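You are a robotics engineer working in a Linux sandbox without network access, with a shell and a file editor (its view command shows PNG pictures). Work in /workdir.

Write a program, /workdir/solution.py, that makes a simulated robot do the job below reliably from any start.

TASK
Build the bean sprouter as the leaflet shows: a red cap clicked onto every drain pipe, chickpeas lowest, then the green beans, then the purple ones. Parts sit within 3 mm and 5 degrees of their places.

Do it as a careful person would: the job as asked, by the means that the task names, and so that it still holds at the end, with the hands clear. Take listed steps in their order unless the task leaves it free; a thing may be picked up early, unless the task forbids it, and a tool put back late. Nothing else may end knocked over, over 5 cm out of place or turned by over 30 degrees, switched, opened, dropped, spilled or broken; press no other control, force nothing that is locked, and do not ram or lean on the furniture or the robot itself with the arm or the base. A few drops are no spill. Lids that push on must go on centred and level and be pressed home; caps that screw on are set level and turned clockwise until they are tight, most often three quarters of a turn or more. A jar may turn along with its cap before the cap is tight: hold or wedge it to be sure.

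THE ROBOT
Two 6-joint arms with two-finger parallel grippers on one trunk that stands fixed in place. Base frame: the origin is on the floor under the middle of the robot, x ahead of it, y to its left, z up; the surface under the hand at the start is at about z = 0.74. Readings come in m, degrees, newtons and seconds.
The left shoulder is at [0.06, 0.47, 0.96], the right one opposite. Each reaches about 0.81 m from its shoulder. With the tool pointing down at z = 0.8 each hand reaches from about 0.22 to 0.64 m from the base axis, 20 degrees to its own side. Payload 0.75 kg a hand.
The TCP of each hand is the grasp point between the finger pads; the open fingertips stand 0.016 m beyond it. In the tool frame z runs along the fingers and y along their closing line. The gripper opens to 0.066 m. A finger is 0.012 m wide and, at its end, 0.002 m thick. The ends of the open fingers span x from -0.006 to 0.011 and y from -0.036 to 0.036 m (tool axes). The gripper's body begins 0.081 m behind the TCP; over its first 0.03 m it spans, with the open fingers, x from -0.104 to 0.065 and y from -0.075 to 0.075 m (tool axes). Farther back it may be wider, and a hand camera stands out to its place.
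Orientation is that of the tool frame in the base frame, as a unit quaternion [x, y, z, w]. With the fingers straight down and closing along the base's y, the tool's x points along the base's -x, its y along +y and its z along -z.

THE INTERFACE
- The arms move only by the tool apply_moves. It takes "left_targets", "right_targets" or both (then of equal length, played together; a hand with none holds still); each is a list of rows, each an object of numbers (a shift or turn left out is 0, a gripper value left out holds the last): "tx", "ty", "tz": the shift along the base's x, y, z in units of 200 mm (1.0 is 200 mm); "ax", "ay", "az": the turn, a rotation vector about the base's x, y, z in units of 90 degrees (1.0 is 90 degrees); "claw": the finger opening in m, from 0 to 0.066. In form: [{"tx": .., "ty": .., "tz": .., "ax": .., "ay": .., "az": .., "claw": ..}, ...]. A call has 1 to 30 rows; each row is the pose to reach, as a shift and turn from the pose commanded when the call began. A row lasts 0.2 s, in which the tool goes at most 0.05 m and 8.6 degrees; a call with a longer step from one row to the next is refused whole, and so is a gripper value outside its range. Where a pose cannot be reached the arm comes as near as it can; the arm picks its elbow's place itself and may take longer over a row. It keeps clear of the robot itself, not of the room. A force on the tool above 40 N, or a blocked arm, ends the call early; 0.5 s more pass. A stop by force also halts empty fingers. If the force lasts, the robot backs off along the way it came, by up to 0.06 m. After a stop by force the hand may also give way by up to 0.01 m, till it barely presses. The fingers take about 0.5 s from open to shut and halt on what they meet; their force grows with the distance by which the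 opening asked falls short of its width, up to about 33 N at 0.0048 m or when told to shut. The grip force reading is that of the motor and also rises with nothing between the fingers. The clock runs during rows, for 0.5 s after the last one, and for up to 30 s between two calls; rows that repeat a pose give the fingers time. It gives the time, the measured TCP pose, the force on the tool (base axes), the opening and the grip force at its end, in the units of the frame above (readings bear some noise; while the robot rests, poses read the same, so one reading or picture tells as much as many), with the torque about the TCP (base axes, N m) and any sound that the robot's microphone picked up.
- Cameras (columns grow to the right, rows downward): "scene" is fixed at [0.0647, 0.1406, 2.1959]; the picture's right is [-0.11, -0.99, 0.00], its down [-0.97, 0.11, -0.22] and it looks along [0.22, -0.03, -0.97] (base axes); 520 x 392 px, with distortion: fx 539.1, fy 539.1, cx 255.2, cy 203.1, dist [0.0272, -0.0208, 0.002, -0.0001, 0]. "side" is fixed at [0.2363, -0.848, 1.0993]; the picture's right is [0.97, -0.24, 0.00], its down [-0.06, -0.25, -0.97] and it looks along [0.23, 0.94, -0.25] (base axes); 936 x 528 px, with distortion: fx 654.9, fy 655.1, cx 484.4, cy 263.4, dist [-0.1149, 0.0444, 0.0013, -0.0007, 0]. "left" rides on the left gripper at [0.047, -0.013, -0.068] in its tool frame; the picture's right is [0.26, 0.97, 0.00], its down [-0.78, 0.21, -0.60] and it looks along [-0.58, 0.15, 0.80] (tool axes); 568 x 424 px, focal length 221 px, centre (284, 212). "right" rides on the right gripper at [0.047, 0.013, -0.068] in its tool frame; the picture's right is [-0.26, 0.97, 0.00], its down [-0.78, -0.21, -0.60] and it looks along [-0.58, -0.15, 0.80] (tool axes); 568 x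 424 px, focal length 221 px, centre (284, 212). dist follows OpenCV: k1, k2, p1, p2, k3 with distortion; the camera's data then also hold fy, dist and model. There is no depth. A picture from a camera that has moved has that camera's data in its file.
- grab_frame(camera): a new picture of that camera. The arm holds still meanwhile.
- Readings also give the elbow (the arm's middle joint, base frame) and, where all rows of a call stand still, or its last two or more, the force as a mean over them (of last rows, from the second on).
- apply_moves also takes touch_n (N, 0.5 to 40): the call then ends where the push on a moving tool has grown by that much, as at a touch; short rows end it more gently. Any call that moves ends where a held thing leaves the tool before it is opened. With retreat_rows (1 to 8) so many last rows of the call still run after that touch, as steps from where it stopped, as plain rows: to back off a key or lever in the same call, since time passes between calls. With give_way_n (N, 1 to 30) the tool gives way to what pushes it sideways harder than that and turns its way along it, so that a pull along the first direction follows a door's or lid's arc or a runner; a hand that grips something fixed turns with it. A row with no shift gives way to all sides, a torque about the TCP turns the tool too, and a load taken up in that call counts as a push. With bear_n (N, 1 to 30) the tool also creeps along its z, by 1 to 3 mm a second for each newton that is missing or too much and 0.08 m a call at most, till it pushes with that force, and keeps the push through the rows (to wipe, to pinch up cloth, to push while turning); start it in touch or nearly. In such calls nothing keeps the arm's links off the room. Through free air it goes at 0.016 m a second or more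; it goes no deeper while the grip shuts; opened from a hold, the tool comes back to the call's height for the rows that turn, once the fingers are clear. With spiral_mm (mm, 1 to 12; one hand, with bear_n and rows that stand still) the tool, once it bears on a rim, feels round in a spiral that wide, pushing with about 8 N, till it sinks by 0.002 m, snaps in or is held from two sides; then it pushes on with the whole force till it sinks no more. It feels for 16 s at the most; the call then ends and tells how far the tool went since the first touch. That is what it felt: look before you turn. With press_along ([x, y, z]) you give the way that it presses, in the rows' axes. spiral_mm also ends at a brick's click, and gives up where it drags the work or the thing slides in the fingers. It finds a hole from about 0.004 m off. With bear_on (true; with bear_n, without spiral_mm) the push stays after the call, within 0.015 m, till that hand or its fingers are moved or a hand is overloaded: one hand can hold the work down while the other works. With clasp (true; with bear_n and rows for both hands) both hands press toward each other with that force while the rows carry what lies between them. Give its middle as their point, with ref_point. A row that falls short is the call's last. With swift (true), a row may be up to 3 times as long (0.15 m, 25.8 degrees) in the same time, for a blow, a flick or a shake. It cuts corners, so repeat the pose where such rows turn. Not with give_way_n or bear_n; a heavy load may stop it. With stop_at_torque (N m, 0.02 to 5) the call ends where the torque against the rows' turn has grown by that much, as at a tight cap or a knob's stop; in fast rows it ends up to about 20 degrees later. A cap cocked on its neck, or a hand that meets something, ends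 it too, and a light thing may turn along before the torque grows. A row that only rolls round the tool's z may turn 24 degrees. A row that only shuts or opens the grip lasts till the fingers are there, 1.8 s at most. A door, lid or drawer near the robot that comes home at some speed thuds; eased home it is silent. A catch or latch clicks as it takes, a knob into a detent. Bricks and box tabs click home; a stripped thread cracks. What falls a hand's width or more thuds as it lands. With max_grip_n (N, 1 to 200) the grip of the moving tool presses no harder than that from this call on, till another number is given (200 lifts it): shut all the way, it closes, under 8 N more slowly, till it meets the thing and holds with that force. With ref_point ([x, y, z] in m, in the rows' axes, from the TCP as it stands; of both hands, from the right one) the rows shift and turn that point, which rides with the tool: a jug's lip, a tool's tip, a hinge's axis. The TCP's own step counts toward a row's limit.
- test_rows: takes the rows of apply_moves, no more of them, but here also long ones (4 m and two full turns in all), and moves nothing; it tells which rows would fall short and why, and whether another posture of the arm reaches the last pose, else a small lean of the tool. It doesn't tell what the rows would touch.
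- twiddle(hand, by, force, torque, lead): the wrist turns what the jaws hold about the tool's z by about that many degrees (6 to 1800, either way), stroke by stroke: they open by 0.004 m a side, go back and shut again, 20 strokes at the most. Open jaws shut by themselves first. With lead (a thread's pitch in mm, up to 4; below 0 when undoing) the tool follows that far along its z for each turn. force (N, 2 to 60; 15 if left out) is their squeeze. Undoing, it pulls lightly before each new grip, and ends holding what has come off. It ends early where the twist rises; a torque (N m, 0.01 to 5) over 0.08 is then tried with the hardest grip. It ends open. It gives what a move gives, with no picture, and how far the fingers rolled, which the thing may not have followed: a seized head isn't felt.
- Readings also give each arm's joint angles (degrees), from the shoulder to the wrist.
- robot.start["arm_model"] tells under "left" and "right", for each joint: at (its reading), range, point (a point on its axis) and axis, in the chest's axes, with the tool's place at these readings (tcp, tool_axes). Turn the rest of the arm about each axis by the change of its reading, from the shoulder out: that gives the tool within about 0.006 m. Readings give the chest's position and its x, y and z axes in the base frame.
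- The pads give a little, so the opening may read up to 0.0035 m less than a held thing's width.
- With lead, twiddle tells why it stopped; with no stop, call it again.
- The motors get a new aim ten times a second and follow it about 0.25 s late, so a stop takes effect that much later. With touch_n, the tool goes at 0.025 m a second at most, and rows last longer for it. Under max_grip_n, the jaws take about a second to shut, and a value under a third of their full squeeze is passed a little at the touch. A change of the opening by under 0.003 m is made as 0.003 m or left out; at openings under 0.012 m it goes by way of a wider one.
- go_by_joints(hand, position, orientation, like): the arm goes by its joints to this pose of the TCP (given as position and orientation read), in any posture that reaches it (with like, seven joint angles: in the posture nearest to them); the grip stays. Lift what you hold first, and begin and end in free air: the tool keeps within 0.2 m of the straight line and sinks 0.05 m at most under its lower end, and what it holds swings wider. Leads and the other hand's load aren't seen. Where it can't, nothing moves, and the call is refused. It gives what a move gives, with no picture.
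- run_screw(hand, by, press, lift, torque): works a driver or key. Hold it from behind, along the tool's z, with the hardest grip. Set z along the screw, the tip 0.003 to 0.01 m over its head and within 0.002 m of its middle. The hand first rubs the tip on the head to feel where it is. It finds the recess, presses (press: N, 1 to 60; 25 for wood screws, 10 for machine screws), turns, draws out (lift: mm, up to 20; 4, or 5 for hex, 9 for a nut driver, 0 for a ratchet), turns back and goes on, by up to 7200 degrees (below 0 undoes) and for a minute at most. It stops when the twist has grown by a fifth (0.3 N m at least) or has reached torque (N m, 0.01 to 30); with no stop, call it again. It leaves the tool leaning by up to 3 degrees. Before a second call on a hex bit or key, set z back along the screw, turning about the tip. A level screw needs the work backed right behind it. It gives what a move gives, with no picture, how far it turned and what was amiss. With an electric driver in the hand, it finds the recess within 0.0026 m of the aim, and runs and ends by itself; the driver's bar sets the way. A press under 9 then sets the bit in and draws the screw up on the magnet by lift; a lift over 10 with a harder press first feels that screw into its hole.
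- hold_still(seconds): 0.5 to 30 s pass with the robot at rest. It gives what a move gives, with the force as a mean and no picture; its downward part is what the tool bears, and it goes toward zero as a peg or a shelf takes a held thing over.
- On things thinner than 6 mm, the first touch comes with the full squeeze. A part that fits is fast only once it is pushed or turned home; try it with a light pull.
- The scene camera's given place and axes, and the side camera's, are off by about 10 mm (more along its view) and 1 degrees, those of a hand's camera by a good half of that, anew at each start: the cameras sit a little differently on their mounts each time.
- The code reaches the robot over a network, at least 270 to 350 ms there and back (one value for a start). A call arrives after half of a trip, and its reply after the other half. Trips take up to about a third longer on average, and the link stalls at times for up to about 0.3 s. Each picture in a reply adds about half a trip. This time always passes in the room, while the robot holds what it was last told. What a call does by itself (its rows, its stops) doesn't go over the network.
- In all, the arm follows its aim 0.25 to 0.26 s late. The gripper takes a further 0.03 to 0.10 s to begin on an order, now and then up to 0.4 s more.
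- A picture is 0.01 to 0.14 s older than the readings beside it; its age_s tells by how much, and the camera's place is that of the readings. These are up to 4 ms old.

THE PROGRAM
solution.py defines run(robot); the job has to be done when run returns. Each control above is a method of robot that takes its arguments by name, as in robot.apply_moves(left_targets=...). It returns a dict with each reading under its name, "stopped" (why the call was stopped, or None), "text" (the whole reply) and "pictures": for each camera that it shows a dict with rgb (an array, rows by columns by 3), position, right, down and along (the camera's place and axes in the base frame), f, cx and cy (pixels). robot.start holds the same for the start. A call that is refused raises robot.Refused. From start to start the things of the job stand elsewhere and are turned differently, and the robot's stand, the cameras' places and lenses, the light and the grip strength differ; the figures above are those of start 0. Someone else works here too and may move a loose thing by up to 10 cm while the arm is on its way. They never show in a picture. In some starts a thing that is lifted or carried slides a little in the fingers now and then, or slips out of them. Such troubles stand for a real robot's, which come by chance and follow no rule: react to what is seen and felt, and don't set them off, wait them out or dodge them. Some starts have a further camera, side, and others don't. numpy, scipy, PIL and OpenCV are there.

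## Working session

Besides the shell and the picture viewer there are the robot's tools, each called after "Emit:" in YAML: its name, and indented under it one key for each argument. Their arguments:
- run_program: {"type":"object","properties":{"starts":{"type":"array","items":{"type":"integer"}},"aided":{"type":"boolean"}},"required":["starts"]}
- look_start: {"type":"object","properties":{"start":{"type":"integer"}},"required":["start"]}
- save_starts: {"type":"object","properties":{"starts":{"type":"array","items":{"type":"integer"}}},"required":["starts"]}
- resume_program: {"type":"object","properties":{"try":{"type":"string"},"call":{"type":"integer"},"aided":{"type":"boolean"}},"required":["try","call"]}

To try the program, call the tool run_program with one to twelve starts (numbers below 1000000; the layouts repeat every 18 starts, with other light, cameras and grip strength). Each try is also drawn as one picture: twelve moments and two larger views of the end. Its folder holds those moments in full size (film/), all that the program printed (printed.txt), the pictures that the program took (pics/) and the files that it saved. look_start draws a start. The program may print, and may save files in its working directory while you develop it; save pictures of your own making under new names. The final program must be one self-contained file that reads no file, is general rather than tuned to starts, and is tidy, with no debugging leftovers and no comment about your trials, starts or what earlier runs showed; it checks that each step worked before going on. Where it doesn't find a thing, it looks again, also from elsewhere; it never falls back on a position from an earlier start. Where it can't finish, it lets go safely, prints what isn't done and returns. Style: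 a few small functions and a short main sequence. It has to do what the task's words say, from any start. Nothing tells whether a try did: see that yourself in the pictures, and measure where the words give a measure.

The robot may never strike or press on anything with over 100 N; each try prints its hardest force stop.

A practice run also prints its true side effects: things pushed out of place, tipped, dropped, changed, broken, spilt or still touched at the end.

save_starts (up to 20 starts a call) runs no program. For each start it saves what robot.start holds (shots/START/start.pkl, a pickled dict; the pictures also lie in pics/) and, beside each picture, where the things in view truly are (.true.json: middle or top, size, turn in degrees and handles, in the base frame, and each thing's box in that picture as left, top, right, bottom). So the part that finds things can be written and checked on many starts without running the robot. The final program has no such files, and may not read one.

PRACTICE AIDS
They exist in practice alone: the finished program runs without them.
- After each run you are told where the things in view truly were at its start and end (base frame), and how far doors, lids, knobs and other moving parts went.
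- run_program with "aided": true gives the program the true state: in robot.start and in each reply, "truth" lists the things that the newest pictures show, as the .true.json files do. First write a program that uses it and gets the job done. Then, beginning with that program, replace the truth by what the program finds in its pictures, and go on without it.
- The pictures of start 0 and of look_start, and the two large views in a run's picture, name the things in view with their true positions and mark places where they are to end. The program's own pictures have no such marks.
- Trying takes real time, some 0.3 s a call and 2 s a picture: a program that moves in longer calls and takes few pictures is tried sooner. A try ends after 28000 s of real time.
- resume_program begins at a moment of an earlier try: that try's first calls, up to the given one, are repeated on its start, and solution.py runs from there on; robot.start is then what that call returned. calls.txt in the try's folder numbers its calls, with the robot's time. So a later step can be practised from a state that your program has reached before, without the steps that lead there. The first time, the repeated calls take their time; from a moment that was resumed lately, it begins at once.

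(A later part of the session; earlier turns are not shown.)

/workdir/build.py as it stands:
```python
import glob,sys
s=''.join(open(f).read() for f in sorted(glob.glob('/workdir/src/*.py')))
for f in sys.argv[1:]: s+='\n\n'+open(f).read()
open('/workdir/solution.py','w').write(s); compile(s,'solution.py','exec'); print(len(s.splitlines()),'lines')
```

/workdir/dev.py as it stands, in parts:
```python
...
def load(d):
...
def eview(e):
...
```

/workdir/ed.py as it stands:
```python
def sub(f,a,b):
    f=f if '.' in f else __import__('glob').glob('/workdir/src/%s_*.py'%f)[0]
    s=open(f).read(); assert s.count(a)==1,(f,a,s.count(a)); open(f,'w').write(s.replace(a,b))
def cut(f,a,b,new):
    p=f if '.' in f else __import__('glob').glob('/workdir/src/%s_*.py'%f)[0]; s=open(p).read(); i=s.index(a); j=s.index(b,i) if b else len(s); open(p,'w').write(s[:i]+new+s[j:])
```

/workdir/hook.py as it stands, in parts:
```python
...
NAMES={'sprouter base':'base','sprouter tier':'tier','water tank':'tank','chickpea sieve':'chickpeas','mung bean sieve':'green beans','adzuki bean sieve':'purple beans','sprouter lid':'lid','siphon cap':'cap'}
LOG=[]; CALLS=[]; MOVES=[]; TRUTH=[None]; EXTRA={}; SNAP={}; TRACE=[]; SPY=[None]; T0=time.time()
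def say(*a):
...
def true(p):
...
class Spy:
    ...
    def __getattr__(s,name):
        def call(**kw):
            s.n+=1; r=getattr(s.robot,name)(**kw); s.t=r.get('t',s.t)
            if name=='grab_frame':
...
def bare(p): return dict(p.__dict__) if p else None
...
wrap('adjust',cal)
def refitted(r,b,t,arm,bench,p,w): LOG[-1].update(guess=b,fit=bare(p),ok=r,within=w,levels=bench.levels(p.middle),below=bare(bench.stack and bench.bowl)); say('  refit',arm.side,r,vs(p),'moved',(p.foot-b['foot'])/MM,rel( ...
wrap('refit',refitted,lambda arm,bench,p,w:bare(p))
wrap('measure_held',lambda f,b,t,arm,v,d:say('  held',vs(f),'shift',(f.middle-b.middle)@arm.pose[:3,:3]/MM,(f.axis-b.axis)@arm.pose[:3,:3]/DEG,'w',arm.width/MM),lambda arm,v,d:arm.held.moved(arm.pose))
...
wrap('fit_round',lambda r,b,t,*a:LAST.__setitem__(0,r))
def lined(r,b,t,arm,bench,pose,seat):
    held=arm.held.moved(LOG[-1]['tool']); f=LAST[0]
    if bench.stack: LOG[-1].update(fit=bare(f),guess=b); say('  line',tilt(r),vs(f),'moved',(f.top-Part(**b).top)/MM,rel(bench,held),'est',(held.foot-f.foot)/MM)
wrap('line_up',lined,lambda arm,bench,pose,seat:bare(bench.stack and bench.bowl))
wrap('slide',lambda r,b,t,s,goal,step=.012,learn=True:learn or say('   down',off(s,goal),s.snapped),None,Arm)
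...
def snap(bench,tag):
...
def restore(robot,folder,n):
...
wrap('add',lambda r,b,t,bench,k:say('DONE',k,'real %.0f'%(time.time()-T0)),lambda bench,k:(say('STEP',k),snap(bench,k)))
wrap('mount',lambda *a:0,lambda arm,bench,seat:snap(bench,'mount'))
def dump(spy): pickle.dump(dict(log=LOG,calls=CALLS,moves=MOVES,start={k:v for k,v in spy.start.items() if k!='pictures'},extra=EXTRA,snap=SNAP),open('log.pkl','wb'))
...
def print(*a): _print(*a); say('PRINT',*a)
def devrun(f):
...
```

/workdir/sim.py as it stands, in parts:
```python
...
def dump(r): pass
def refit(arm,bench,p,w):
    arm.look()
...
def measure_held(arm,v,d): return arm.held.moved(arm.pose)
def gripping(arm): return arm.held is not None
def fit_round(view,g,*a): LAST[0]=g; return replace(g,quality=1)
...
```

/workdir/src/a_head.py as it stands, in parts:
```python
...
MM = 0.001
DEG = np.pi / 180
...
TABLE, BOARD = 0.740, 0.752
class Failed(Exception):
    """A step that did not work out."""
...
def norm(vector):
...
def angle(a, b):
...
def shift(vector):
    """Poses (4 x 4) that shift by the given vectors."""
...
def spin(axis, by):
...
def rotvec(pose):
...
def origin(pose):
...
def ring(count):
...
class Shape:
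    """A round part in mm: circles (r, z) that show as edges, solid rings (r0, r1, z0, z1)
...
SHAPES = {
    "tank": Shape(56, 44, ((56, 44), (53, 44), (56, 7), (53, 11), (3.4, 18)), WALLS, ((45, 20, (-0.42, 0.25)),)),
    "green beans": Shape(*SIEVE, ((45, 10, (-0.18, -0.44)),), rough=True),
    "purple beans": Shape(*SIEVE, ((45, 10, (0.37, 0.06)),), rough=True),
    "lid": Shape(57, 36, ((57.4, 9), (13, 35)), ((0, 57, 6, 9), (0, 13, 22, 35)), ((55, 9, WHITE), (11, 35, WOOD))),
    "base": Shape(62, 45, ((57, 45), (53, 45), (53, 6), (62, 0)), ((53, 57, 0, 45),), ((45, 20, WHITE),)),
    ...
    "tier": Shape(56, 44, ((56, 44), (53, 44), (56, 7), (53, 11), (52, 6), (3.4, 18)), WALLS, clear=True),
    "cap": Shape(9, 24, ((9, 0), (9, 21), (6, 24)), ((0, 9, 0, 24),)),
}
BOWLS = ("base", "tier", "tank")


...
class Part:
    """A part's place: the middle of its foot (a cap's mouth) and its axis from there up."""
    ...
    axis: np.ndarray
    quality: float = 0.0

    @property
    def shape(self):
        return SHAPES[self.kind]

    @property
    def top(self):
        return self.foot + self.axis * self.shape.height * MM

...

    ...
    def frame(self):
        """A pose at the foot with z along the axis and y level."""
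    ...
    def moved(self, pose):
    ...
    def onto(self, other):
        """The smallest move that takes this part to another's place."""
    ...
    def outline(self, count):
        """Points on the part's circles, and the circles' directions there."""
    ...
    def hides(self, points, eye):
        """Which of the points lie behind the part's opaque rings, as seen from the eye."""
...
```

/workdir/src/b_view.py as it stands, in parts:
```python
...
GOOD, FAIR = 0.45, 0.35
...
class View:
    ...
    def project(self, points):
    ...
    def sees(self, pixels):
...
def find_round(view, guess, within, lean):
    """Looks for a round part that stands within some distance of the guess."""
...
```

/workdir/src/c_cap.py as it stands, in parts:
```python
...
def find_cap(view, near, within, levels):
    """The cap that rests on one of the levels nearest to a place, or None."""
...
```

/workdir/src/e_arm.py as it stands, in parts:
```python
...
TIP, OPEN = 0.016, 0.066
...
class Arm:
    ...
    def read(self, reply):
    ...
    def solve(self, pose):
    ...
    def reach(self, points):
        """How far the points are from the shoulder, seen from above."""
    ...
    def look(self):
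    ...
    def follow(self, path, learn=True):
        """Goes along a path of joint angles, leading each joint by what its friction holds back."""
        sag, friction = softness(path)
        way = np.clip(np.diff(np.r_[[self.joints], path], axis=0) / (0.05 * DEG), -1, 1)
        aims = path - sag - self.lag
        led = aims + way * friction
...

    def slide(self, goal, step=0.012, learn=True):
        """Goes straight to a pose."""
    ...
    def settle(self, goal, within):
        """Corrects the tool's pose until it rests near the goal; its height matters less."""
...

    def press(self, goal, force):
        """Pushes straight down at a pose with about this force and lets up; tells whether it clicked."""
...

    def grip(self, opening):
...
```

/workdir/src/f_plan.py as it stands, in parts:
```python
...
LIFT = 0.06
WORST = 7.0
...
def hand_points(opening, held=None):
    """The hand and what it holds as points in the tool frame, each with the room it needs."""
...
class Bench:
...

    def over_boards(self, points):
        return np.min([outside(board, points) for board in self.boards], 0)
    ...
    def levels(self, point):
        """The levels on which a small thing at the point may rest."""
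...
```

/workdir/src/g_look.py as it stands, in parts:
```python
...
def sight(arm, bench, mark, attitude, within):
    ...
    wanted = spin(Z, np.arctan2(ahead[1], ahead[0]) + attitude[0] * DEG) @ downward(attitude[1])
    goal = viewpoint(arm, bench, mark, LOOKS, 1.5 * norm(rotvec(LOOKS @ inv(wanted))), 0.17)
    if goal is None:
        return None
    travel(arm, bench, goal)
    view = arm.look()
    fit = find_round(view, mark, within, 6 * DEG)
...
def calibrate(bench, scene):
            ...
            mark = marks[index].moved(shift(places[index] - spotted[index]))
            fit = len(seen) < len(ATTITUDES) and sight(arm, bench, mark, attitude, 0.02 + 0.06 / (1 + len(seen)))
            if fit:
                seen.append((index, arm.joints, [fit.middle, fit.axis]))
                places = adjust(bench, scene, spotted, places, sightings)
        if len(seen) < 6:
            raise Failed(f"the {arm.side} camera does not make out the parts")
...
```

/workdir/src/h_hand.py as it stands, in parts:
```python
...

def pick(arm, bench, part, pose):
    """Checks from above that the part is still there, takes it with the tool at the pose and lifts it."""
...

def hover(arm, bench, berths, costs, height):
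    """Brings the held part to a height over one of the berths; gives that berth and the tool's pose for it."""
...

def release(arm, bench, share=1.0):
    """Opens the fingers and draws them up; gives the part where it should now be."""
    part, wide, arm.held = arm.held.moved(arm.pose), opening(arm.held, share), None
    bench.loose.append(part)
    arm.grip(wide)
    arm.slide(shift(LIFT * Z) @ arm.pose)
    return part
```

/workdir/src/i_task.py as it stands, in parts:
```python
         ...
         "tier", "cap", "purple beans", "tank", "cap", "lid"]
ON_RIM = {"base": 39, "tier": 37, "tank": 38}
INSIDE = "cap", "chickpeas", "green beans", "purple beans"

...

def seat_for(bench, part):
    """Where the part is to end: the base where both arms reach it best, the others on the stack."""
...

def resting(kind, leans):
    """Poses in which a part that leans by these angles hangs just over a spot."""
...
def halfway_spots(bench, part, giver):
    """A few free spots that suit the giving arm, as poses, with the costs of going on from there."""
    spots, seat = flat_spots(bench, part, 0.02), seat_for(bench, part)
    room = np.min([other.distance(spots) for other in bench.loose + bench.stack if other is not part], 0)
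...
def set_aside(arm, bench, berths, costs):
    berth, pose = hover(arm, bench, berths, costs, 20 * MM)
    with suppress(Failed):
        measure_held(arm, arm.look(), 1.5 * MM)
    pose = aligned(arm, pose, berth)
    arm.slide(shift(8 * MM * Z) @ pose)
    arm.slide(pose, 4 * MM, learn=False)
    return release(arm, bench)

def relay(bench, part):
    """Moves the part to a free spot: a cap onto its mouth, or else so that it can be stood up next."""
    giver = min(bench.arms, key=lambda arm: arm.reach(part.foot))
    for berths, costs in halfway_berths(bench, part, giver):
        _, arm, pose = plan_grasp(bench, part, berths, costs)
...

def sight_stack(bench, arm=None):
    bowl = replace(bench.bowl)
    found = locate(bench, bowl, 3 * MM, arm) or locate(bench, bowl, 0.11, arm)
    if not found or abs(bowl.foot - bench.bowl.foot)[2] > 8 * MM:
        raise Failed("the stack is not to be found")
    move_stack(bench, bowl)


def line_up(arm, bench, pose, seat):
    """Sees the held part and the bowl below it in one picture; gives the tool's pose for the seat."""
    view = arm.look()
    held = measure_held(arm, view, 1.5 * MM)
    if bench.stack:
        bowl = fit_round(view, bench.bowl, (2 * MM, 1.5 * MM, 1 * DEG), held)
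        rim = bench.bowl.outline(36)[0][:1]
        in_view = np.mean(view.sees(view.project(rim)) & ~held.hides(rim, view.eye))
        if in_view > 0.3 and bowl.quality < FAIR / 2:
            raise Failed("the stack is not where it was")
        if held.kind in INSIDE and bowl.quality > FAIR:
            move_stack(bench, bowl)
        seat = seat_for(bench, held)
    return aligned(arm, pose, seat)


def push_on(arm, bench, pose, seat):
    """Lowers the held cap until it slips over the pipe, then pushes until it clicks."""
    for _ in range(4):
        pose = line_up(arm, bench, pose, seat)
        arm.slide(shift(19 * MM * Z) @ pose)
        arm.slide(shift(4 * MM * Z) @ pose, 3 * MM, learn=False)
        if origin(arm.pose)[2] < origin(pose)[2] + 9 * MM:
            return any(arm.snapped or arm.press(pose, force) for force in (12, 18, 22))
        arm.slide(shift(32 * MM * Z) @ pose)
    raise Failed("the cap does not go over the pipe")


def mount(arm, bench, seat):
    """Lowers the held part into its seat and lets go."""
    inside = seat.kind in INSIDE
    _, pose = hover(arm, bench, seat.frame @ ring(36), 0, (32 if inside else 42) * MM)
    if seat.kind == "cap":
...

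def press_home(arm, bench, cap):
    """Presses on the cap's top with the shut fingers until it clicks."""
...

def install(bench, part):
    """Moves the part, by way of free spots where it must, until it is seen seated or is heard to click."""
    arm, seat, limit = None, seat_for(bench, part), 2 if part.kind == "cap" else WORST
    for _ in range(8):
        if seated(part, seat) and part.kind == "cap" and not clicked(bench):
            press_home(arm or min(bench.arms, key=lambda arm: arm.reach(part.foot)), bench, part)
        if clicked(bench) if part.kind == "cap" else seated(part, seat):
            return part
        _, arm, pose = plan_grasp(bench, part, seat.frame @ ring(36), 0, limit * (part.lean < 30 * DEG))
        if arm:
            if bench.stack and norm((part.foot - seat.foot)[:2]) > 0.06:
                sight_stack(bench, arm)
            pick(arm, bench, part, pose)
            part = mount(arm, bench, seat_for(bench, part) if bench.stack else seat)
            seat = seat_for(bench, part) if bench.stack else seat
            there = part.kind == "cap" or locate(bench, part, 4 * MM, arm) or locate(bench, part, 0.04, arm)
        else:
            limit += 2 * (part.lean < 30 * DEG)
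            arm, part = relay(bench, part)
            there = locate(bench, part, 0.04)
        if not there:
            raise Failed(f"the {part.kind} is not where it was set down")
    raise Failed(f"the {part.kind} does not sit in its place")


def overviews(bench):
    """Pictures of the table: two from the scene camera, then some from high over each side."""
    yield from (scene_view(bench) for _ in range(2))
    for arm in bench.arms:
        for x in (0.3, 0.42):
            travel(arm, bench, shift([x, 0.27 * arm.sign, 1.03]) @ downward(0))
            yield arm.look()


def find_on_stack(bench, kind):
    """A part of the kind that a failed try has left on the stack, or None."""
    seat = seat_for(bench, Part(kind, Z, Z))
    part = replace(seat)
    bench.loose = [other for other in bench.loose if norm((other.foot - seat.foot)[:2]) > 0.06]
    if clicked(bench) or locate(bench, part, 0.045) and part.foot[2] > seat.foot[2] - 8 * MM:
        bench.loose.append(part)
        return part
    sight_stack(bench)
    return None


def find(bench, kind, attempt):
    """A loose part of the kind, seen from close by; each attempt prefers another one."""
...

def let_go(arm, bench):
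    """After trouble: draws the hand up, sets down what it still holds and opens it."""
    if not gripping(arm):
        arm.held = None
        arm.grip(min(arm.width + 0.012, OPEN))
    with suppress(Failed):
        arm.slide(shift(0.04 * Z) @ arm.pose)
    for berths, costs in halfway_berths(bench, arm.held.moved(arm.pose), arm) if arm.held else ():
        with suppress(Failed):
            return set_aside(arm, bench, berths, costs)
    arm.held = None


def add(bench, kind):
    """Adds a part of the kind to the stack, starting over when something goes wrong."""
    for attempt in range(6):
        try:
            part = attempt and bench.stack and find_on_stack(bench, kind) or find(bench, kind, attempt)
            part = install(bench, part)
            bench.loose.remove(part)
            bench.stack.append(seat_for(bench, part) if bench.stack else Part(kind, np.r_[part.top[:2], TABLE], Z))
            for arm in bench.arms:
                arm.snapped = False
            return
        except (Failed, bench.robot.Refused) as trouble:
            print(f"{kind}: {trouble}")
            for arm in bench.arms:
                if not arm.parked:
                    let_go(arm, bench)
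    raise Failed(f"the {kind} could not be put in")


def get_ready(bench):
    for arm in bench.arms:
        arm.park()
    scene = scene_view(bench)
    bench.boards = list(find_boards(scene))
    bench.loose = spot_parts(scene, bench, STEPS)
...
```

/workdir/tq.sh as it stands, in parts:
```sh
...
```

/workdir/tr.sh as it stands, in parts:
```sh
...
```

```bash
cd /workdir && cp -r src src_017 && cat > e1.py <<'E'
from ed import sub,cut
# capped bowls
sub('a','''    "cap": Shape(9, 24, ((9, 0), (9, 21), (6, 24)), ((0, 9, 0, 24),)),
}
''','''    "cap": Shape(9, 24, ((9, 0), (9, 21), (6, 24)), ((0, 9, 0, 24),)),
}
CAP_TOP = 6, 28
''')
sub('a','''    quality: float = 0.0

    @property
    def shape(self):
        return SHAPES[self.kind]
''','''    quality: float = 0.0
    capped: bool = False

    @property
    def shape(self):
        shape = SHAPES[self.kind]
        return replace(shape, circles=shape.circles[:-1] + (CAP_TOP,)) if self.capped else shape
''')
# arm
sub('e','''        way = np.clip(np.diff(np.r_[[self.joints], path], axis=0) / (0.05 * DEG), -1, 1)
''','''        way = np.clip(np.diff(np.r_[[self.joints], path], axis=0) * max(len(path), 4) / (0.2 * DEG), -1, 1)
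''')
sub('e','''    def press(self, goal, force):''','''    def nestle(self, goal, wobble):
        """Goes slowly to a pose while the wrist circles, in the end ever more narrowly."""
        share = np.arange(1, 41)[:, None] / 40
        path = self.joints + np.minimum(share / 0.7, 1) * (self.solve(goal) - self.joints)
        path[:, 3:5] += wobble * np.minimum(share * 10, 2 - 2 * share).clip(0, 1) * np.sin(10 * np.pi * share + [0, 1.6])
        self.follow(path, learn=False)

    def press(self, goal, force):''')
# looking
cut('g','def refit(',None,'''def refit(arm, bench, part, within, lean):
    """Fits the part in a new picture from where the hand is; tells whether it is there."""
    view = arm.look()
    if part.kind == "cap":
        fit = find_cap(view, part.middle, within + 10 * MM, bench.levels(part.middle))
    elif within > 0.01:
        fit = find_round(view, part, within, lean)
    else:
        fit = fit_round(view, part, (within, 2 * MM + 25 * MM * lean, lean))
    if fit is None or fit.quality < GOOD:
        return False
    part.foot, part.axis, part.quality = fit.foot, fit.axis, fit.quality
    return True


def locate(bench, part, within, arm=None, lean=7 * DEG):
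    """Looks at the part with a hand's camera, if need be from several sides; tells whether it is there."""
    arm = arm or bench.nearest(part)
    arm.claw, costs = OPEN, 0.3 * angle(LOOKS[:, :3, 2], -Z)
    for distance in (0.13, 0.16) if part.kind == "cap" else (0.16, 0.2):
        travel(arm, bench, viewpoint(arm, bench, part, LOOKS, costs, distance))
        if refit(arm, bench, part, within, lean):
            return True
        costs = costs + (norm(rotvec(LOOKS @ inv(arm.pose))) < 60 * DEG)
    return False
''')
sub('g','''            fit = len(seen) < len(ATTITUDES) and sight(arm, bench, mark, attitude, 0.02 + 0.06 / (1 + len(seen)))
            if fit:
                seen.append((index, arm.joints, [fit.middle, fit.axis]))
                places = adjust(bench, scene, spotted, places, sightings)
''','''            with suppress(Failed):
                fit = len(seen) < len(ATTITUDES) and sight(arm, bench, mark, attitude, 0.02 + 0.06 / (1 + len(seen)))
                if fit:
                    seen.append((index, arm.joints, [fit.middle, fit.axis]))
                    places = adjust(bench, scene, spotted, places, sightings)
''')
sub('g','''    goal = viewpoint(arm, bench, mark, LOOKS, 1.5 * norm(rotvec(LOOKS @ inv(wanted))), 0.17)
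    if goal is None:
        return None
    travel(arm, bench, goal)
''','''    travel(arm, bench, viewpoint(arm, bench, mark, LOOKS, 1.5 * norm(rotvec(LOOKS @ inv(wanted))), 0.17))
''')
sub('f','''    def over_boards(self, points):''','''    def nearest(self, part):
        return min(self.arms, key=lambda arm: arm.reach(part.foot))

    def on_stack(self, part):
        return norm((part.foot - self.bowl.foot)[:2]) < 0.06

    def over_boards(self, points):''')
# hand
cut('h','def pick(','def hover(','''def pinch(arm, bench, part, pose):
    """Checks from above that the part is still there and takes hold of it with the tool at the pose."""
    arm.claw, planned = OPEN, replace(part)
    travel(arm, bench, shift(LIFT * Z) @ pose)
    if not refit(arm, bench, part, 3 * MM, 3 * DEG) or angle(part.axis, planned.axis) > 20 * DEG:
        raise Failed(f"the {part.kind} has moved")
    arm.claw, pose = opening(planned.moved(inv(pose))), planned.onto(part) @ pose
    arm.slide(shift(0.02 * Z) @ pose)
    arm.settle(shift(0.02 * Z) @ pose, 2.5 * MM)
    arm.slide(pose, 6 * MM)
    if origin(arm.pose)[2] > origin(pose)[2] + 5 * MM:
        raise Failed(f"the fingers do not get down to the {part.kind}")
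    arm.settle(pose, 1.5 * MM)
    arm.grip(0.0)
    arm.held = part.moved(inv(arm.pose))
    bench.loose.remove(part)


def pick(arm, bench, part, pose):
    pinch(arm, bench, part, pose)
    arm.slide(shift(LIFT * Z) @ arm.pose)
    measure_held(arm, arm.look(), 3 * MM)


''')
cut('h','def release(',None,'''def release(arm, bench, share=1.0):
    """Opens the fingers and draws them up; gives the part where it should now be."""
    part, wide, arm.held = arm.held.moved(arm.pose), opening(arm.held, share), None
    bench.loose.append(part)
    arm.grip(wide)
    arm.slide(shift(LIFT * Z) @ arm.pose)
    return part


def drag(bench, part, site):
    """Slides a part that is too heavy to lift at arm's length over the table to a site."""
    way, plans = shift(np.outer([0.3, 0.65, 1], site - part.foot)), []
    for arm in bench.arms:
        for poses, cost in grasps(part):
            hand = hand_points(opening(part.moved(inv(poses[0]))))
            cost += np.max([strain(arm, move @ poses) + bench.crowding(move @ poses, hand, part) for move in way], 0)
            plans.append((*choose(arm, bench, poses, cost, hand, part), arm))
    _, pose, arm = min(plans, key=lambda plan: plan[0])
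    if pose is None:
        raise Failed(f"no way to take the {part.kind}")
    pinch(arm, bench, part, pose)
    goal = part.onto(Part(part.kind, site, Z)) @ arm.pose
    arm.slide(shift((part.foot[2] - site[2] + 4 * MM) * Z) @ goal, learn=False)
    arm.slide(goal, learn=False)
    return arm, release(arm, bench)
''')
# task
sub('i','''ON_RIM = {"base": 39, "tier": 37, "tank": 38}
''','''ON_RIM = {"base": 39, "tier": 38, "tank": 38}
UPRIGHT = 0.7 * DEG
''')
cut('i','def seat_for(','def resting(','''def seat_for(bench, kind):
    """Where the next part is to end on the stack."""
    rise = 4 if kind in INSIDE else ON_RIM[bench.bowl.kind]
    return Part(kind, bench.bowl.foot + rise * MM * Z, Z)


def seated(bench, part):
    off = part.middle - seat_for(bench, part.kind).middle
    if part.kind == "cap":
        return norm(off[:2]) < 5 * MM and part.lean < 10 * DEG
    return norm(off[:2]) < 6 * MM and abs(off[2]) < 4.5 * MM and part.lean < 3 * DEG


''')
sub('i','''flat_spots(bench, part, 0.02), seat_for(bench, part)''','''flat_spots(bench, part, 0.02), seat_for(bench, part.kind)''')
sub('i','''    giver = min(bench.arms, key=lambda arm: arm.reach(part.foot))
    for berths, costs in halfway_berths(bench, part, giver):''','''    for berths, costs in halfway_berths(bench, part, bench.nearest(part)):''')
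cut('i','def sight_stack(','def press_home(','''def sight_stack(bench, arm=None):
    """Looks where the stack stands, if need be all around its last place."""
    for within in (4 * MM, 0.11, 4 * MM):
        bowl = replace(bench.bowl)
        if locate(bench, bowl, within, arm, UPRIGHT) and abs(bowl.foot - bench.bowl.foot)[2] < 8 * MM:
            move_stack(bench, bowl)
            if within < 0.01:
                return
    raise Failed("the stack is not to be found")


def line_up(arm, bench, pose):
    """Sees the held part and the bowl below it in one picture; gives the tool's pose for the seat."""
    view = arm.look()
    held = measure_held(arm, view, 1.5 * MM)
    bowl = fit_round(view, bench.bowl, (2.5 * MM, 1.5 * MM, UPRIGHT), held)
    rim = bench.bowl.outline(36)[0][:1]
    in_view = np.mean(view.sees(view.project(rim)) & ~held.hides(rim, view.eye))
    if in_view > 0.3 and bowl.quality < FAIR / 2:
        raise Failed("the stack is not where it was")
    if in_view > 0.3 and bowl.quality > (FAIR if held.kind in INSIDE else GOOD):
        move_stack(bench, bowl)
    return aligned(arm, pose, seat_for(bench, held.kind))


def push_on(arm, bench, pose):
    """Lowers the held cap until it slips over the pipe, then pushes until it clicks."""
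    for _ in range(4):
        pose = line_up(arm, bench, pose)
        arm.slide(shift(19 * MM * Z) @ pose)
        arm.slide(shift(4 * MM * Z) @ pose, 3 * MM, learn=False)
        if origin(arm.pose)[2] < origin(pose)[2] + 9 * MM:
            return any(arm.snapped or arm.press(pose, force) for force in (12, 18, 22))
        arm.slide(shift(32 * MM * Z) @ pose)
    raise Failed("the cap does not go over the pipe")


def mount(arm, bench):
    """Lowers the held part into its seat and lets go."""
    seat = seat_for(bench, arm.held.kind)
    inside = seat.kind in INSIDE
    _, pose = hover(arm, bench, seat.frame @ ring(36), 0, (32 if inside else 42) * MM)
    if seat.kind == "cap":
        push_on(arm, bench, pose)
    else:
        pose = line_up(arm, bench, pose)
        arm.settle(shift((22 if inside else 10) * MM * Z) @ pose, 1.2 * MM)
        arm.nestle(pose, (0.4 if inside else 0.8) * DEG)
    return release(arm, bench, SNUG)


''')
cut('i','def install(','def overviews(','''def install(bench, part):
    """Moves the part, by way of free spots where it must, until it is seen seated or is heard to click."""
    arm, limit = None, 2 if part.kind == "cap" else WORST
    for _ in range(8):
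        if part.kind == "cap" and seated(bench, part) and not clicked(bench):
            press_home(arm or bench.nearest(part), bench, part)
        if clicked(bench) if part.kind == "cap" else seated(bench, part):
            return part
        handy = part.lean < 30 * DEG and not bench.on_stack(part)
        _, arm, pose = plan_grasp(bench, part, seat_for(bench, part.kind).frame @ ring(36), 0, limit * handy)
        if arm:
            sight_stack(bench, arm)
            pick(arm, bench, part, pose)
            part = mount(arm, bench)
            there = part.kind == "cap" or locate(bench, part, 5 * MM, arm) or locate(bench, part, 0.04, arm)
        else:
            limit += 2 * handy
            arm, part = relay(bench, part)
            there = locate(bench, part, 0.04)
        if not there:
            raise Failed(f"the {part.kind} is not where it was set down")
    raise Failed(f"the {part.kind} does not sit in its place")


def set_up(bench, base):
    """Brings the base to the spot on the table that both arms reach best."""
    sites = np.r_[flat_spots(bench, base, 0.012), [base.foot]]
    sites = sites[sites[:, 2] < TABLE + 6 * MM]
    site = sites[np.max([arm.reach(sites) for arm in bench.arms], 0).argmin()]
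    for _ in range(3):
        if norm((base.foot - site)[:2]) < 0.02 and base.lean < 3 * DEG:
            return base
        arm, base = drag(bench, base, site)
        if not locate(bench, base, 0.04, arm):
            break
    raise Failed("the base is not where it was taken")


''')
cut('i','def find_on_stack(','def find(','''def find_on_stack(bench, kind):
    """A part of the kind that a failed try has left on the stack, or None."""
    seat = seat_for(bench, kind)
    part = replace(seat)
    bench.loose = [other for other in bench.loose if not bench.on_stack(other)]
    if clicked(bench) or locate(bench, part, 0.045) and part.foot[2] > seat.foot[2] - 8 * MM:
        bench.loose.append(part)
        return part
    sight_stack(bench)
    return None


''')
cut('i','def let_go(','def get_ready(','''def let_go(arm, bench):
    """After trouble: draws the hand up, sets down what it still holds and opens it."""
    if not gripping(arm) or not bench.stack:
        arm.held = None
        arm.grip(min(arm.width + 0.012, OPEN))
    with suppress(Failed):
        arm.slide(shift(0.04 * Z) @ arm.pose)
    for berths, costs in halfway_berths(bench, arm.held.moved(arm.pose), arm) if arm.held else ():
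        with suppress(Failed):
            return set_aside(arm, bench, berths, costs)
    arm.held = None


def record(bench, part):
    """Counts a part that is in its place to the stack."""
    bench.loose.remove(part)
    bench.stack.append(seat_for(bench, part.kind) if bench.stack else Part("base", np.r_[part.top[:2], TABLE], Z))
    bench.bowl.capped |= part.kind == "cap"
    for arm in bench.arms:
        arm.snapped = False


def add(bench, kind):
    """Adds a part of the kind to the stack, starting over when something goes wrong."""
    for attempt in range(6):
        try:
            part = attempt and bench.stack and find_on_stack(bench, kind) or find(bench, kind, attempt)
            return record(bench, install(bench, part) if bench.stack else set_up(bench, part))
        except (Failed, bench.robot.Refused) as trouble:
            print(f"{kind}: {trouble}")
            for arm in bench.arms:
                if not arm.parked:
                    let_go(arm, bench)
    raise Failed(f"the {kind} could not be put in")


''')
# hook
sub('hook.py','def refitted(r,b,t,arm,bench,p,w):','def refitted(r,b,t,arm,bench,p,w,lean):')
sub('hook.py','lambda arm,bench,p,w:bare(p))','lambda arm,bench,p,w,lean:bare(p))')
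sub('hook.py','def lined(r,b,t,arm,bench,pose,seat):','def lined(r,b,t,arm,bench,pose):')
sub('hook.py','lambda arm,bench,pose,seat:bare(','lambda arm,bench,pose:bare(')
sub('hook.py',"lambda arm,bench,seat:snap(bench,'mount'))","lambda arm,bench:snap(bench,'mount'))\nwrap('nestle',lambda r,b,t,s,goal,w:say('   down',off(s,goal),'F',s.reply[s.side+'_force']),None,Arm)")
sub('hook.py',"            s.n+=1; r=","            if s.n>CAP[0]: raise KeyError('call cap')\n            s.n+=1; r=")
sub('hook.py',"LOG=[]; CALLS","CAP=[900]; LOG=[]; CALLS")
E
python3 e1.py && python3 build.py hook.py && cat x6.py && cat sim.py | head -70 && cat all.sh
```

```text
1555 lines
def exp(robot):
    bench=restore(robot,'015_start8',120); arm=[a for a in bench.arms if a.held][0]; arm.lag*=0
    seat=seat_for(bench,arm.held); bowl=bench.bowl
    def both():
        v=arm.look(); held=measure_held(arm,v,1*MM); fit=fit_round(v,bowl,(2*MM,2*MM,1*DEG),held); LOG[-1].update(fit=bare(fit),guess=bare(bowl))
        say('   both',vs(fit),rel(bench,held),'est',(held.foot-fit.foot)/MM); return held,fit
    for k,(dx,dy) in enumerate([(0,0),(2,0),(0,2),(-2,0),(0,-2),(3,0),(0,3),(-3,0),(0,-3),(3,3),(-3,-3),(4,-2),(-2,4),(0,0)]):
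        pose=plan_landing(arm,bench,arm.held,seat.frame@ring(36),0)[1]
        if k==0: travel(arm,bench,shift(.06*Z)@pose)
        else: arm.slide(shift(.045*Z)@pose)
        arm.slide(shift(.032*Z)@pose)
        held,fit=both(); bowl.foot=fit.foot; seat=seat_for(bench,arm.held)
        pose=shift(np.array([dx,dy,0])*MM)@arm.held.moved(pose).onto(seat)@pose
        arm.slide(shift(.019*Z)@pose); a=off(arm,shift(.019*Z)@pose)
        arm.slide(shift(.007*Z)@pose,3*MM,learn=False)
        say('TRIAL',dx,dy,'above',a,'down',off(arm,pose),arm.reply[arm.side+'_force']); both()
        if origin(arm.pose)[2]-origin(pose)[2]>.011:
            r=robot.apply_moves(**{arm.side+'_targets':[dict(claw=0.0)]*3},bear_n=6,spiral_mm=4,press_along=[0,0,-1]); arm.read(r); arm.aim=arm.joints.copy()
            say('SPIRAL',off(arm,pose),arm.reply[arm.side+'_force']); both()
run=devrun(exp)
"""kinematic dry run with perfect vision: python3 sim.py layout [seed] [-v]"""
exec(open('dev.py').read()); LOG.append({})
def world(k,rng):
    T=json.load(open(f'shots/{k}/pics/000_scene.true.json'))['things']
    more=json.load(open(f'shots/{k+18}/pics/000_scene.true.json'))['things']+sum([load(d)['log'][0]['truth'] for d in glob.glob('runs/013_*') if int(d.split('start')[1])%18==k],[])
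    for t in more:
        if not any(u['name']==t['name'] and np.allclose(u['centre'],t['centre'],atol=.01) for u in T): T.append(t)
    boards=[shift(t['centre'])@spin(Z,(t['yaw']+90)*DEG) for t in T if 'board' in t['name']]; parts=[]
    for t in T:
        if t['name'] in NAMES:
            if t['name']=='siphon cap': t['yaw']=rng.uniform(0,360); t.setdefault('tilt',90)
            p=tpart(t)
            while p.kind=='cap' and p.middle[2]<.755 and min(outside(b,p.outline(16)[0]).min() for b in boards)<-.0005: t['yaw']=rng.uniform(0,360); p=tpart(t)
            if p.kind=='tier' and t.get('tilt',0)>3: a=(spin(Z,70*DEG)@spin(Y,t['tilt']*DEG))[:3,2]; p=Part('tier',p.middle-a*.022,a)
            parts.append(p)
    return boards,parts
class Rob:
    class Refused(Exception): pass
    def __init__(s,k): s.start=pickle.load(open(f'shots/{k}/start.pkl','rb')); s.r=dict(s.start); s.n=0; s.t=0; s.P={h:shift(s.start[h+'_position'])@turn(Rotation.from_quat(s.start[h+'_orientation']).as_rotvec()) for h in('left','right')}; s.worst=9
    def rep(s):
        s.n+=1; s.t+=.85
        for h in s.P: s.r[h+'_position']=origin(s.P[h]).tolist(); s.r[h+'_orientation']=Rotation.from_matrix(s.P[h][:3,:3]).as_quat().tolist()
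        return dict(s.r,heard='snap' if any(f.name=='press' for f in traceback.extract_stack()) else '')
    def go_by_joints(s,hand,position,orientation,like): s.P[hand]=shift(position)@turn(Rotation.from_quat(orientation).as_rotvec()); return s.rep()
    def apply_moves(s,**kw):
        for h in s.P:
            if h+'_targets' in kw:
                P0=s.P[h].copy(); arm=[a for a in B.arms if a.side==h][0]; assert len(kw[h+'_targets'])<=30
                for r in kw[h+'_targets']:
                    P=turn(np.array([r['ax'],r['ay'],r['az']])*90*DEG)@P0; P[:3,3]=origin(P0)+.2*np.array([r['tx'],r['ty'],r['tz']]); d=inv(s.P[h])@P
                    assert norm(origin(d))<.05 and norm(rotvec(d))<8.6*DEG; s.P[h]=P; s.t+=.2
                    if norm(origin(d))>.014:
                        g=B.gaps(carry(P,hand_points(arm.claw,arm.held)[0])).min(1)
                        if g.min()<.006: print('  close',s.n,h,g.argmin(),g.min()/MM,[f.name for f in traceback.extract_stack()[-12:] if f.name!='g'][-7:-3])
                    if slack(backward(shift(-arm.shoulder)@P))<-4*DEG: print('  limit',backward(shift(-arm.shoulder)@P)/DEG)
        return s.rep()
    def grab_frame(s,camera): s.n+=1; s.t+=2.4; return dict(pictures=s.start['pictures'])
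STIFFNESS*=1e3
def softness(q): return 0*q,0*q
k=int(sys.argv[1]); rng=np.random.default_rng(int(sys.argv[2]) if len(sys.argv)>2 else 0); rob=Rob(k); B=Bench(rob); B.boards,B.loose=world(k,rng); NOTES=[]
def say(*a):
    if '-v' in sys.argv: print(*a)
    if 'plan' in a[0]: NOTES.append('%s:%s%s/%.1f'%(a[1][:3],a[3] and a[3][0],a[4] and a[4][5:],a[2]))
def dump(r): pass
def refit(arm,bench,p,w):
    arm.look()
    if p.kind=='cap' and p.foot[2]<.775:
        m=p.middle; p.axis=Z if p.lean<30*DEG else -Z if p.lean>150*DEG else unit(p.axis*[1,1,0]); m[2]=bench.level(m)+(.012 if p.axis[2] else .009); p.foot=m-p.axis*.012
    return True
def measure_held(arm,v,d): return arm.held.moved(arm.pose)
def gripping(arm): return arm.held is not None
def fit_round(view,g,*a): LAST[0]=g; return replace(g,quality=1)
def scene_view(bench):
    for arm in bench.arms: put_away(arm,bench)
    v=copy.copy(B.arms[0].views[0]); v.joints=None; return v
def spot_parts(view,bench,kinds): return list(bench.loose)
for a in B.arms: a.park(); a.doubt=.012
if '-i' in sys.argv: raise SystemExit
t0=time.time()
try:
    for kind in STEPS:
        if any(p.kind==kind for p in B.loose): add(B,kind)
        else: print('missing',kind); B.stack.append(seat_for(B,Part(kind,Z,Z)))
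except Failed as e: print('FAILED',e)
print(k,'site',B.stack[0].foot[:2]/MM,'calls',rob.n,'time %.0f cpu %.0f'%(rob.t,time.time()-t0),' '.join(NOTES))
#!/bin/bash
export OMP_NUM_THREADS=1 OPENBLAS_NUM_THREADS=1
seed=${1:-0}; shift
echo ${@:-$(seq 0 17)} | tr ' ' '\n' | xargs -P2 -I{} sh -c "timeout 150 python3 sim.py {} $seed > v/sim{}.txt 2>&1 || echo TIMEOUT >> v/sim{}.txt"
for k in ${@:-$(seq 0 17)}; do echo "== $k"; tail -n 5 v/sim$k.txt | cut -c1-420; done
```

```bash
cd /workdir && export OMP_NUM_THREADS=1 OPENBLAS_NUM_THREADS=1; python3 - <<'E'
import pickle
for r in('10','0','3'):
    S=pickle.load(open(f'runs/017_start{r}/log.pkl','rb'))['snap']; print(r,[(n,pickle.loads(s)['tag'][:4]) for n,s in S.items() if n<600][:34])
E
./tq.sh 017_start10 225 283; sed -i 's/def refit(arm,bench,p,w):/def refit(arm,bench,p,w,lean):/; s/seat_for(B,Part(kind,Z,Z))/seat_for(B,kind)/' sim.py; ./all.sh 0 10 3
```

```text
10 [(57, 'base'), (71, 'moun'), (91, 'moun'), (107, 'moun'), (119, 'tier'), (135, 'moun'), (144, 'cap'), (178, 'moun'), (198, 'chic'), (213, 'moun'), (222, 'tier'), (237, 'moun'), (256, 'moun'), (272, 'moun'), (289, 'moun'), (306, 'moun'), (323, 'moun'), (339, 'moun'), (362, 'moun'), (378, 'moun'), (400, 'moun'), (420, 'moun'), (436, 'moun'), (453, 'moun'), (471, 'moun'), (489, 'moun'), (506, 'moun'), (523, 'moun'), (546, 'moun'), (563, 'moun'), (581, 'moun'), (598, 'moun')]
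0 [(60, 'base'), (72, 'moun'), (81, 'tier'), (98, 'moun'), (108, 'cap'), (182, 'moun'), (192, 'chic'), (207, 'moun'), (218, 'tier'), (233, 'moun'), (244, 'cap'), (275, 'moun'), (286, 'gree'), (308, 'moun'), (318, 'tier'), (334, 'moun'), (344, 'cap'), (376, 'moun'), (386, 'purp'), (400, 'moun'), (418, 'moun'), (429, 'tank'), (443, 'moun'), (454, 'cap'), (469, 'moun'), (479, 'lid'), (494, 'moun')]
3 [(59, 'base'), (72, 'moun'), (81, 'tier'), (95, 'moun'), (111, 'moun'), (121, 'cap'), (152, 'moun'), (161, 'chic'), (179, 'moun'), (188, 'tier'), (205, 'moun'), (216, 'cap'), (250, 'moun'), (260, 'gree'), (280, 'moun'), (301, 'moun'), (310, 'tier'), (324, 'moun'), (335, 'cap'), (370, 'moun'), (386, 'purp'), (404, 'moun'), (421, 'moun'), (439, 'moun'), (455, 'moun'), (472, 'moun'), (488, 'moun'), (504, 'moun'), (521, 'moun'), (534, 'tank'), (550, 'moun'), (566, 'moun'), (583, 'moun'), (599, 'moun')]
230 l tier l4.3 q 0.53 err [0.8 -0.9 3.8] T [0 0 0] t0
240 line t10 tier l0.2 q 0.50 err [0 -0.9 2] T [2 2 78] t1 est [2.1 1.5 76.5]
242 down [0.2 -2.1 4.4] False
246 l tier l7.7 q 0.50 err [0.3 -0.8 1.3] T [3 -1 41] t8
250 r tier l7.6 q 0.64 err [1.6 1 2.1] T [3 -1 41] t8
259 line t0 tier l0.7 q 0.36 err [5.2 4.4 -0.7] T [9 3 77] t0 est [5 -0.6 79.1]
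261 down [2.9 0.5 8.4] False
265 r tier l7.7 q 0.57 err [1.7 -0.3 2.7] T [5 2 41] t9
267 r tier l8.1 q 0.69 err [1.6 0.6 2.2] T [5 2 41] t9
275 line t1 tier l1.6 q 0.42 err [3.7 5 -0.6] T [4 1 77] t1 est [2.9 -2.9 79.1]
277 down [1.9 1.4 8.3] False
281 r tier l6.7 q 0.53 err [1.2 0.6 2.3] T [4 1 41] t8
283 r tier l7.5 q 0.71 err [0.9 0.7 2.4] T [4 1 41] t8
== 10
10 site [380. -65.] calls 366 time 982 cpu 24 tie:l20/1.1 cap:NoneNone/7.0 cap:r20/1.9 cap:r28/1.6 cap:r0/0.5 chi:r10/0.8 tie:l10/0.6 cap:l20/3.4 cap:l20/1.4 gre:r10/0.8 tie:l10/0.5 cap:l20/3.7 cap:l20/1.3 pur:r0/0.5 tan:l20/0.6 cap:r0/0.7 lid:r0/0.2
== 3
3 site [370. 110.] calls 377 time 1002 cpu 29 tie:l0/0.3 cap:l28/2.1 cap:l0/0.5 chi:r28/2.9 tie:l11/0.2 cap:l20/4.2 cap:l0/0.5 gre:r28/2.0 tie:l0/0.3 cap:r28/1.7 cap:l10/1.2 pur:l20/2.0 tan:l0/0.2 cap:NoneNone/7.0 cap:r0/0.4 cap:l10/1.2 lid:r35/1.3
```

```bash
cd /workdir && cat > x7.py <<'E'
FOLDER,CALL='017_start10',237
def exp(robot):
    bench=restore(robot,FOLDER,CALL); arm=[a for a in bench.arms if a.held][0]; arm.lag*=0
    def tr():
        arm.look(); a,b=true(arm.held.moved(arm.pose)),true(bench.bowl); return a,b
    trials=[(0,0,.8),(2,0,.8),(0,3,.8),(-3,0,.8),(0,-3,.8),(3,3,.8),(-3,-3,.8),(4,-2,.8),(-2,4,.8),(5,0,1.2),(0,5,1.2),(-5,0,1.2),(0,-5,1.2),(0,0,1.2),(2,0,0),(0,2,0),(-2,0,0),(0,-2,0),(0,0,.8)]
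    for k,(dx,dy,w) in enumerate(trials):
        seat=seat_for(bench,arm.held.kind)
        if k==0: _,pose=hover(arm,bench,seat.frame@ring(36),0,.042)
        else: arm.slide(shift(.03*Z)@pose)
        with suppress(Failed): measure_held(arm,arm.look(),1.5*MM)
        a,b=true(arm.held.moved(arm.pose)),true(bench.bowl); held=arm.held.moved(arm.pose)
        bench.bowl.foot=np.r_[(b.middle+held.middle-a.middle)[:2],bench.bowl.foot[2]]; b0=b
        pose=shift(np.array([dx,dy,0])*MM)@aligned(arm,pose,seat_for(bench,held.kind))
        arm.settle(shift(.01*Z)@pose,1.2*MM)
        try: arm.nestle(pose,w*DEG)
        except Failed as e: say('TRIAL failed',e)
        a,b=tr(); base=true(bench.stack[0])
        say('TRIAL',dx,dy,w,'off',(origin(arm.pose)-origin(pose))/MM,'rel',(a.middle-b.middle)/MM,'tilt',a.quality,b.quality,'moved',(b.middle-b0.middle)[:2]/MM,'drift',base and (a.middle-base.middle)[:2]/MM,'F',arm.reply[arm.side+'_force'])
run=devrun(exp)
E
python3 build.py hook.py x7.py
```

```text
1577 lines
```

Emit:
resume_program:
  try: "017_start10"
  call: 237
  aided: true

```text
start 10: the program ran to its end; ended at 892 s after 143 calls; force stops 0; side effects: sp tier0 is still touched; picture: runs/018_start10/film.png
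truly, at the start (base frame, m): sprouter base middle [0.612, -0.085, 0.762], turned 67.0 degrees; sprouter tier middle [0.644, 0.263, 0.774], turned -107.0 degrees; chickpea sieve middle [0.593, -0.256, 0.766], turned -84.0 degrees; sprouter tier middle [0.607, 0.088, 0.774], turned -90.0 degrees; mung bean sieve middle [0.635, -0.437, 0.766], turned -18.0 degrees; sprouter tier middle [0.474, 0.3, 0.774], turned 26.0 degrees; adzuki bean sieve middle [0.459, -0.277, 0.766], turned -73.0 degrees; water tank middle [0.466, 0.122, 0.774], turned -94.0 degrees; sprouter lid middle [0.49, -0.455, 0.77], turned 92.0 degrees; siphon cap middle [0.344, 0.33, 0.749], turned 86.0 degrees; siphon cap middle [0.372, 0.062, 0.761], turned 129.0 degrees; siphon cap middle [0.32, -0.292, 0.752], turned 170.0 degrees; siphon cap middle [0.362, -0.41, 0.764], turned -90.0 degrees; dark bamboo board middle [0.507, -0.33, 0.75], turned -90.0 degrees; light bamboo board middle [0.507, 0.16, 0.75], turned -90.0 degrees
truly, at the end (base frame, m): sprouter base middle [0.383, -0.059, 0.762], turned 74.0 degrees; sprouter tier middle [0.382, -0.059, 0.841], turned -139.0 degrees; chickpea sieve middle [0.382, -0.059, 0.797], turned -56.0 degrees; sprouter tier middle [0.382, -0.058, 0.801], turned -122.0 degrees; mung bean sieve middle [0.635, -0.437, 0.766], turned -18.0 degrees; sprouter tier middle [0.474, 0.3, 0.774], turned 26.0 degrees; adzuki bean sieve middle [0.459, -0.277, 0.766], turned -73.0 degrees; water tank middle [0.466, 0.122, 0.774], turned -94.0 degrees; sprouter lid middle [0.49, -0.455, 0.77], turned 92.0 degrees; siphon cap middle [0.344, 0.33, 0.749], turned 86.0 degrees; siphon cap middle [0.382, -0.058, 0.795], turned 141.0 degrees; siphon cap middle [0.32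, -0.292, 0.752], turned 170.0 degrees; siphon cap middle [0.362, -0.41, 0.764], turned -90.0 degrees; light bamboo board middle [0.507, 0.16, 0.75], turned -90.0 degrees; dark bamboo board middle [0.507, -0.33, 0.75], turned -90.0 degrees; sprouter leaflet middle [0.828, -0.06, 0.873], turned -87.0 degrees
calls 380 pics 38 real 1967
```

```bash
cd /workdir && grep -e TRIAL -e '!!' runs/018_start10/trace.txt | cut -c1-170
```

```text
244|564 TRIAL 0 0 0.80 off [ 0.3 -0.6  2.1] rel [ 0. -1. 40.] tilt 1 0 moved [0. 0.] drift [ 1. -1.] F [-0.6, -0.2, -1.9]
254|586 TRIAL 2 0 0.80 off [ 0.5 -1.6  2.1] rel [ 2. -1. 39.] tilt 0 0 moved [ 0. -1.] drift [ 3. -2.] F [-1.1, 0.0, -0.9]
264|609 TRIAL 0 3 0.80 off [-0.4 -0.3  0.7] rel [ 1.  1. 38.] tilt 0 0 moved [-1.  1.] drift [1. 1.] F [-0.4, 0.4, -0.5]
271|626 TRIAL -3 0 0.80 off [ 0.9 -0.9  2.8] rel [ 0. -1. 40.] tilt 0 0 moved [-1.  0.] drift [-1. -1.] F [3.1, -4.8, -0.2]
278|643 TRIAL 0 -3 0.80 off [ 1.2 -0.4  1.8] rel [ 1. -1. 39.] tilt 0 0 moved [ 1. -2.] drift [ 1. -3.] F [2.3, -4.1, -1.0]
285|660 TRIAL 3 3 0.80 off [-1.2 -1.   0.9] rel [ 1.  0. 38.] tilt 0 0 moved [2. 2.] drift [2. 0.] F [1.1, -0.1, -1.7]
292|678 TRIAL -3 -3 0.80 off [0.4 1.  0.5] rel [-2. -1. 38.] tilt 0 0 moved [-1. -2.] drift [-2. -3.] F [2.1, -2.7, -0.3]
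299|695 TRIAL 4 -2 0.80 off [ 0.6 -0.9  0.7] rel [ 1. -2. 38.] tilt 0 0 moved [ 4. -1.] drift [ 2. -2.] F [0.8, -0.6, -0.6]
309|717 TRIAL -2 4 0.80 off [ 0.4 -0.1  0.5] rel [ 0.  1. 38.] tilt 0 0 moved [-1.  3.] drift [2. 0.] F [1.0, -0.7, -1.7]
315|733 TRIAL 5 0 1.20 off [-0.8 -0.7  0.8] rel [ 2. -1. 41.] tilt 4 0 moved [3. 0.] drift [ 3. -1.] F [3.2, -5.2, 0.2]
322|750 TRIAL 0 5 1.20 off [-0.7  0.5  0.4] rel [ 1.  1. 39.] tilt 0 0 moved [-2.  5.] drift [2. 1.] F [1.1, -2.0, -0.5]
329|767 TRIAL -5 0 1.20 off [ 0.5 -0.3  1.6] rel [-1. -1. 40.] tilt 2 0 moved [-3.  0.] drift [-2. -1.] F [2.5, -4.0, -0.8]
335|783 TRIAL 0 -5 1.20 off [ 0.9 -0.4  0.7] rel [ 0. -1. 38.] tilt 0 0 moved [ 1. -5.] drift [-1. -2.] F [4.0, -5.1, 1.4]
342|800 TRIAL 0 0 1.20 off [ 1.8 -0.4  0.4] rel [ 0.  0. 38.] tilt 0 0 moved [2. 0.] drift [ 1. -1.] F [1.0, -1.3, -0.7]
349|817 TRIAL 2 0 0 off [-0.  -0.3  2.6] rel [ 2. -1. 40.] tilt 0 0 moved [0. 0.] drift [ 3. -2.] F [-2.8, 4.9, -1.6]
355|833 TRIAL 0 2 0 off [0.3 0.2 0.8] rel [ 0.  2. 38.] tilt 1 0 moved [0. 1.] drift [1. 2.] F [0.4, -0.2, -0.1]
365|856 TRIAL -2 0 0 off [0.5 0.4 0.6] rel [-1.  0. 38.] tilt 0 0 moved [0. 0.] drift [-1.  1.] F [3.5, -4.8, -0.4]
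372|872 TRIAL 0 -2 0 off [ 0.8 -0.1  0.7] rel [ 1. -1. 38.] tilt 0 0 moved [ 0. -1.] drift [ 0. -1.] F [3.8, -5.3, -0.2]
380|891 TRIAL 0 0 0.80 off [ 0.3 -0.4  2.4] rel [ 1. -1. 40.] tilt 0 0 moved [0. 1.] drift [0. 0.] F [2.8, -4.5, -0.4]
```

```bash
cd /workdir && export OMP_NUM_THREADS=1 OPENBLAS_NUM_THREADS=1; cat > t28.py <<'E'
exec(open('t25.py').read().split("if __name__")[0])
rng=np.random.default_rng(1); R={}
for e in S:
    t=Part(**e['t']); T=[Part(**p) for p in e['T']]
    if e['tag']!='line_up' or t.quality>1 or e['n']>(600 if e['run'][9:]!='10' else 250): continue
    v=eview(e); held=Part(**e['held']).moved(e['tool']); t=t.moved(shift(off(e))); t.capped=any(p.kind=='cap' and norm(p.foot+off(e)-t.foot)<.007 for p in T)
    rim=t.outline(36)[0][:1]; iv=np.mean(v.sees(v.project(rim))&~held.hides(rim,v.eye))
    g=t.moved(shift(rng.normal(size=3)*[1.5,1.5,1]*MM)); f=fit_round(v,g,(2.5*MM,1.5*MM,.7*DEG),held)
    far=[fit_round(v,g.moved(shift(d*MM*spin(Z,rng.uniform(0,7))[:3,0])),(2.5*MM,1.5*MM,.7*DEG),held).quality for d in(12,30,60)]
    R.setdefault(held.kind,[]).append([iv*100,f.quality*100,norm((f.top-t.top)[:2])/MM]+[100*q for q in far])
for k,r in R.items():
    r=np.array(r); print(k,len(r),'view',np.percentile(r[:,0],[0,50]),'q',np.percentile(r[:,1],[0,20,50]),'err',np.percentile(r[:,2],[50,90,100]),'far q max',r[:,3:].max(0),'med',np.median(r[:,3:],0))
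E
python3 t28.py
```

```text
tier 12 view [58.3 77.8] q [52.4 55.7 60.2] err [0.9 2.  2.2] far q max [61.5 39.9 33. ] med [37.5 29.9 26. ]
cap 11 view [50.  69.4] q [53.1 53.8 59.4] err [0.7 1.4 1.8] far q max [83.6 31.8 29.6] med [33.3 26.9 25.5]
chickpeas 4 view [55.6 62.5] q [58.4 59.9 63.4] err [1.2 1.5 1.6] far q max [68.4 37.6 26.3] med [47.8 26.1 23.6]
green beans 4 view [61.1 70.8] q [44.5 50.3 60.1] err [0.9 1.1 1.1] far q max [55.2 35.9 32.9] med [33.5 28.5 26.8]
purple beans 18 view [58.3 69.4] q [41.5 60.4 63.2] err [0.9 1.3 1.6] far q max [66.8 44.3 41.4] med [29.7 28.6 26.9]
tank 5 view [11.1 16.7] q [ 0.  22.5 29.3] err [1.1 4.6 6.5] far q max [44.2 28.3 39.7] med [ 0.  19.3 27.5]
lid 1 view [8.3 8.3] q [0. 0. 0.] err [1.3 1.3 1.3] far q max [0.  5.6 8.8] med [0.  5.6 8.8]
```

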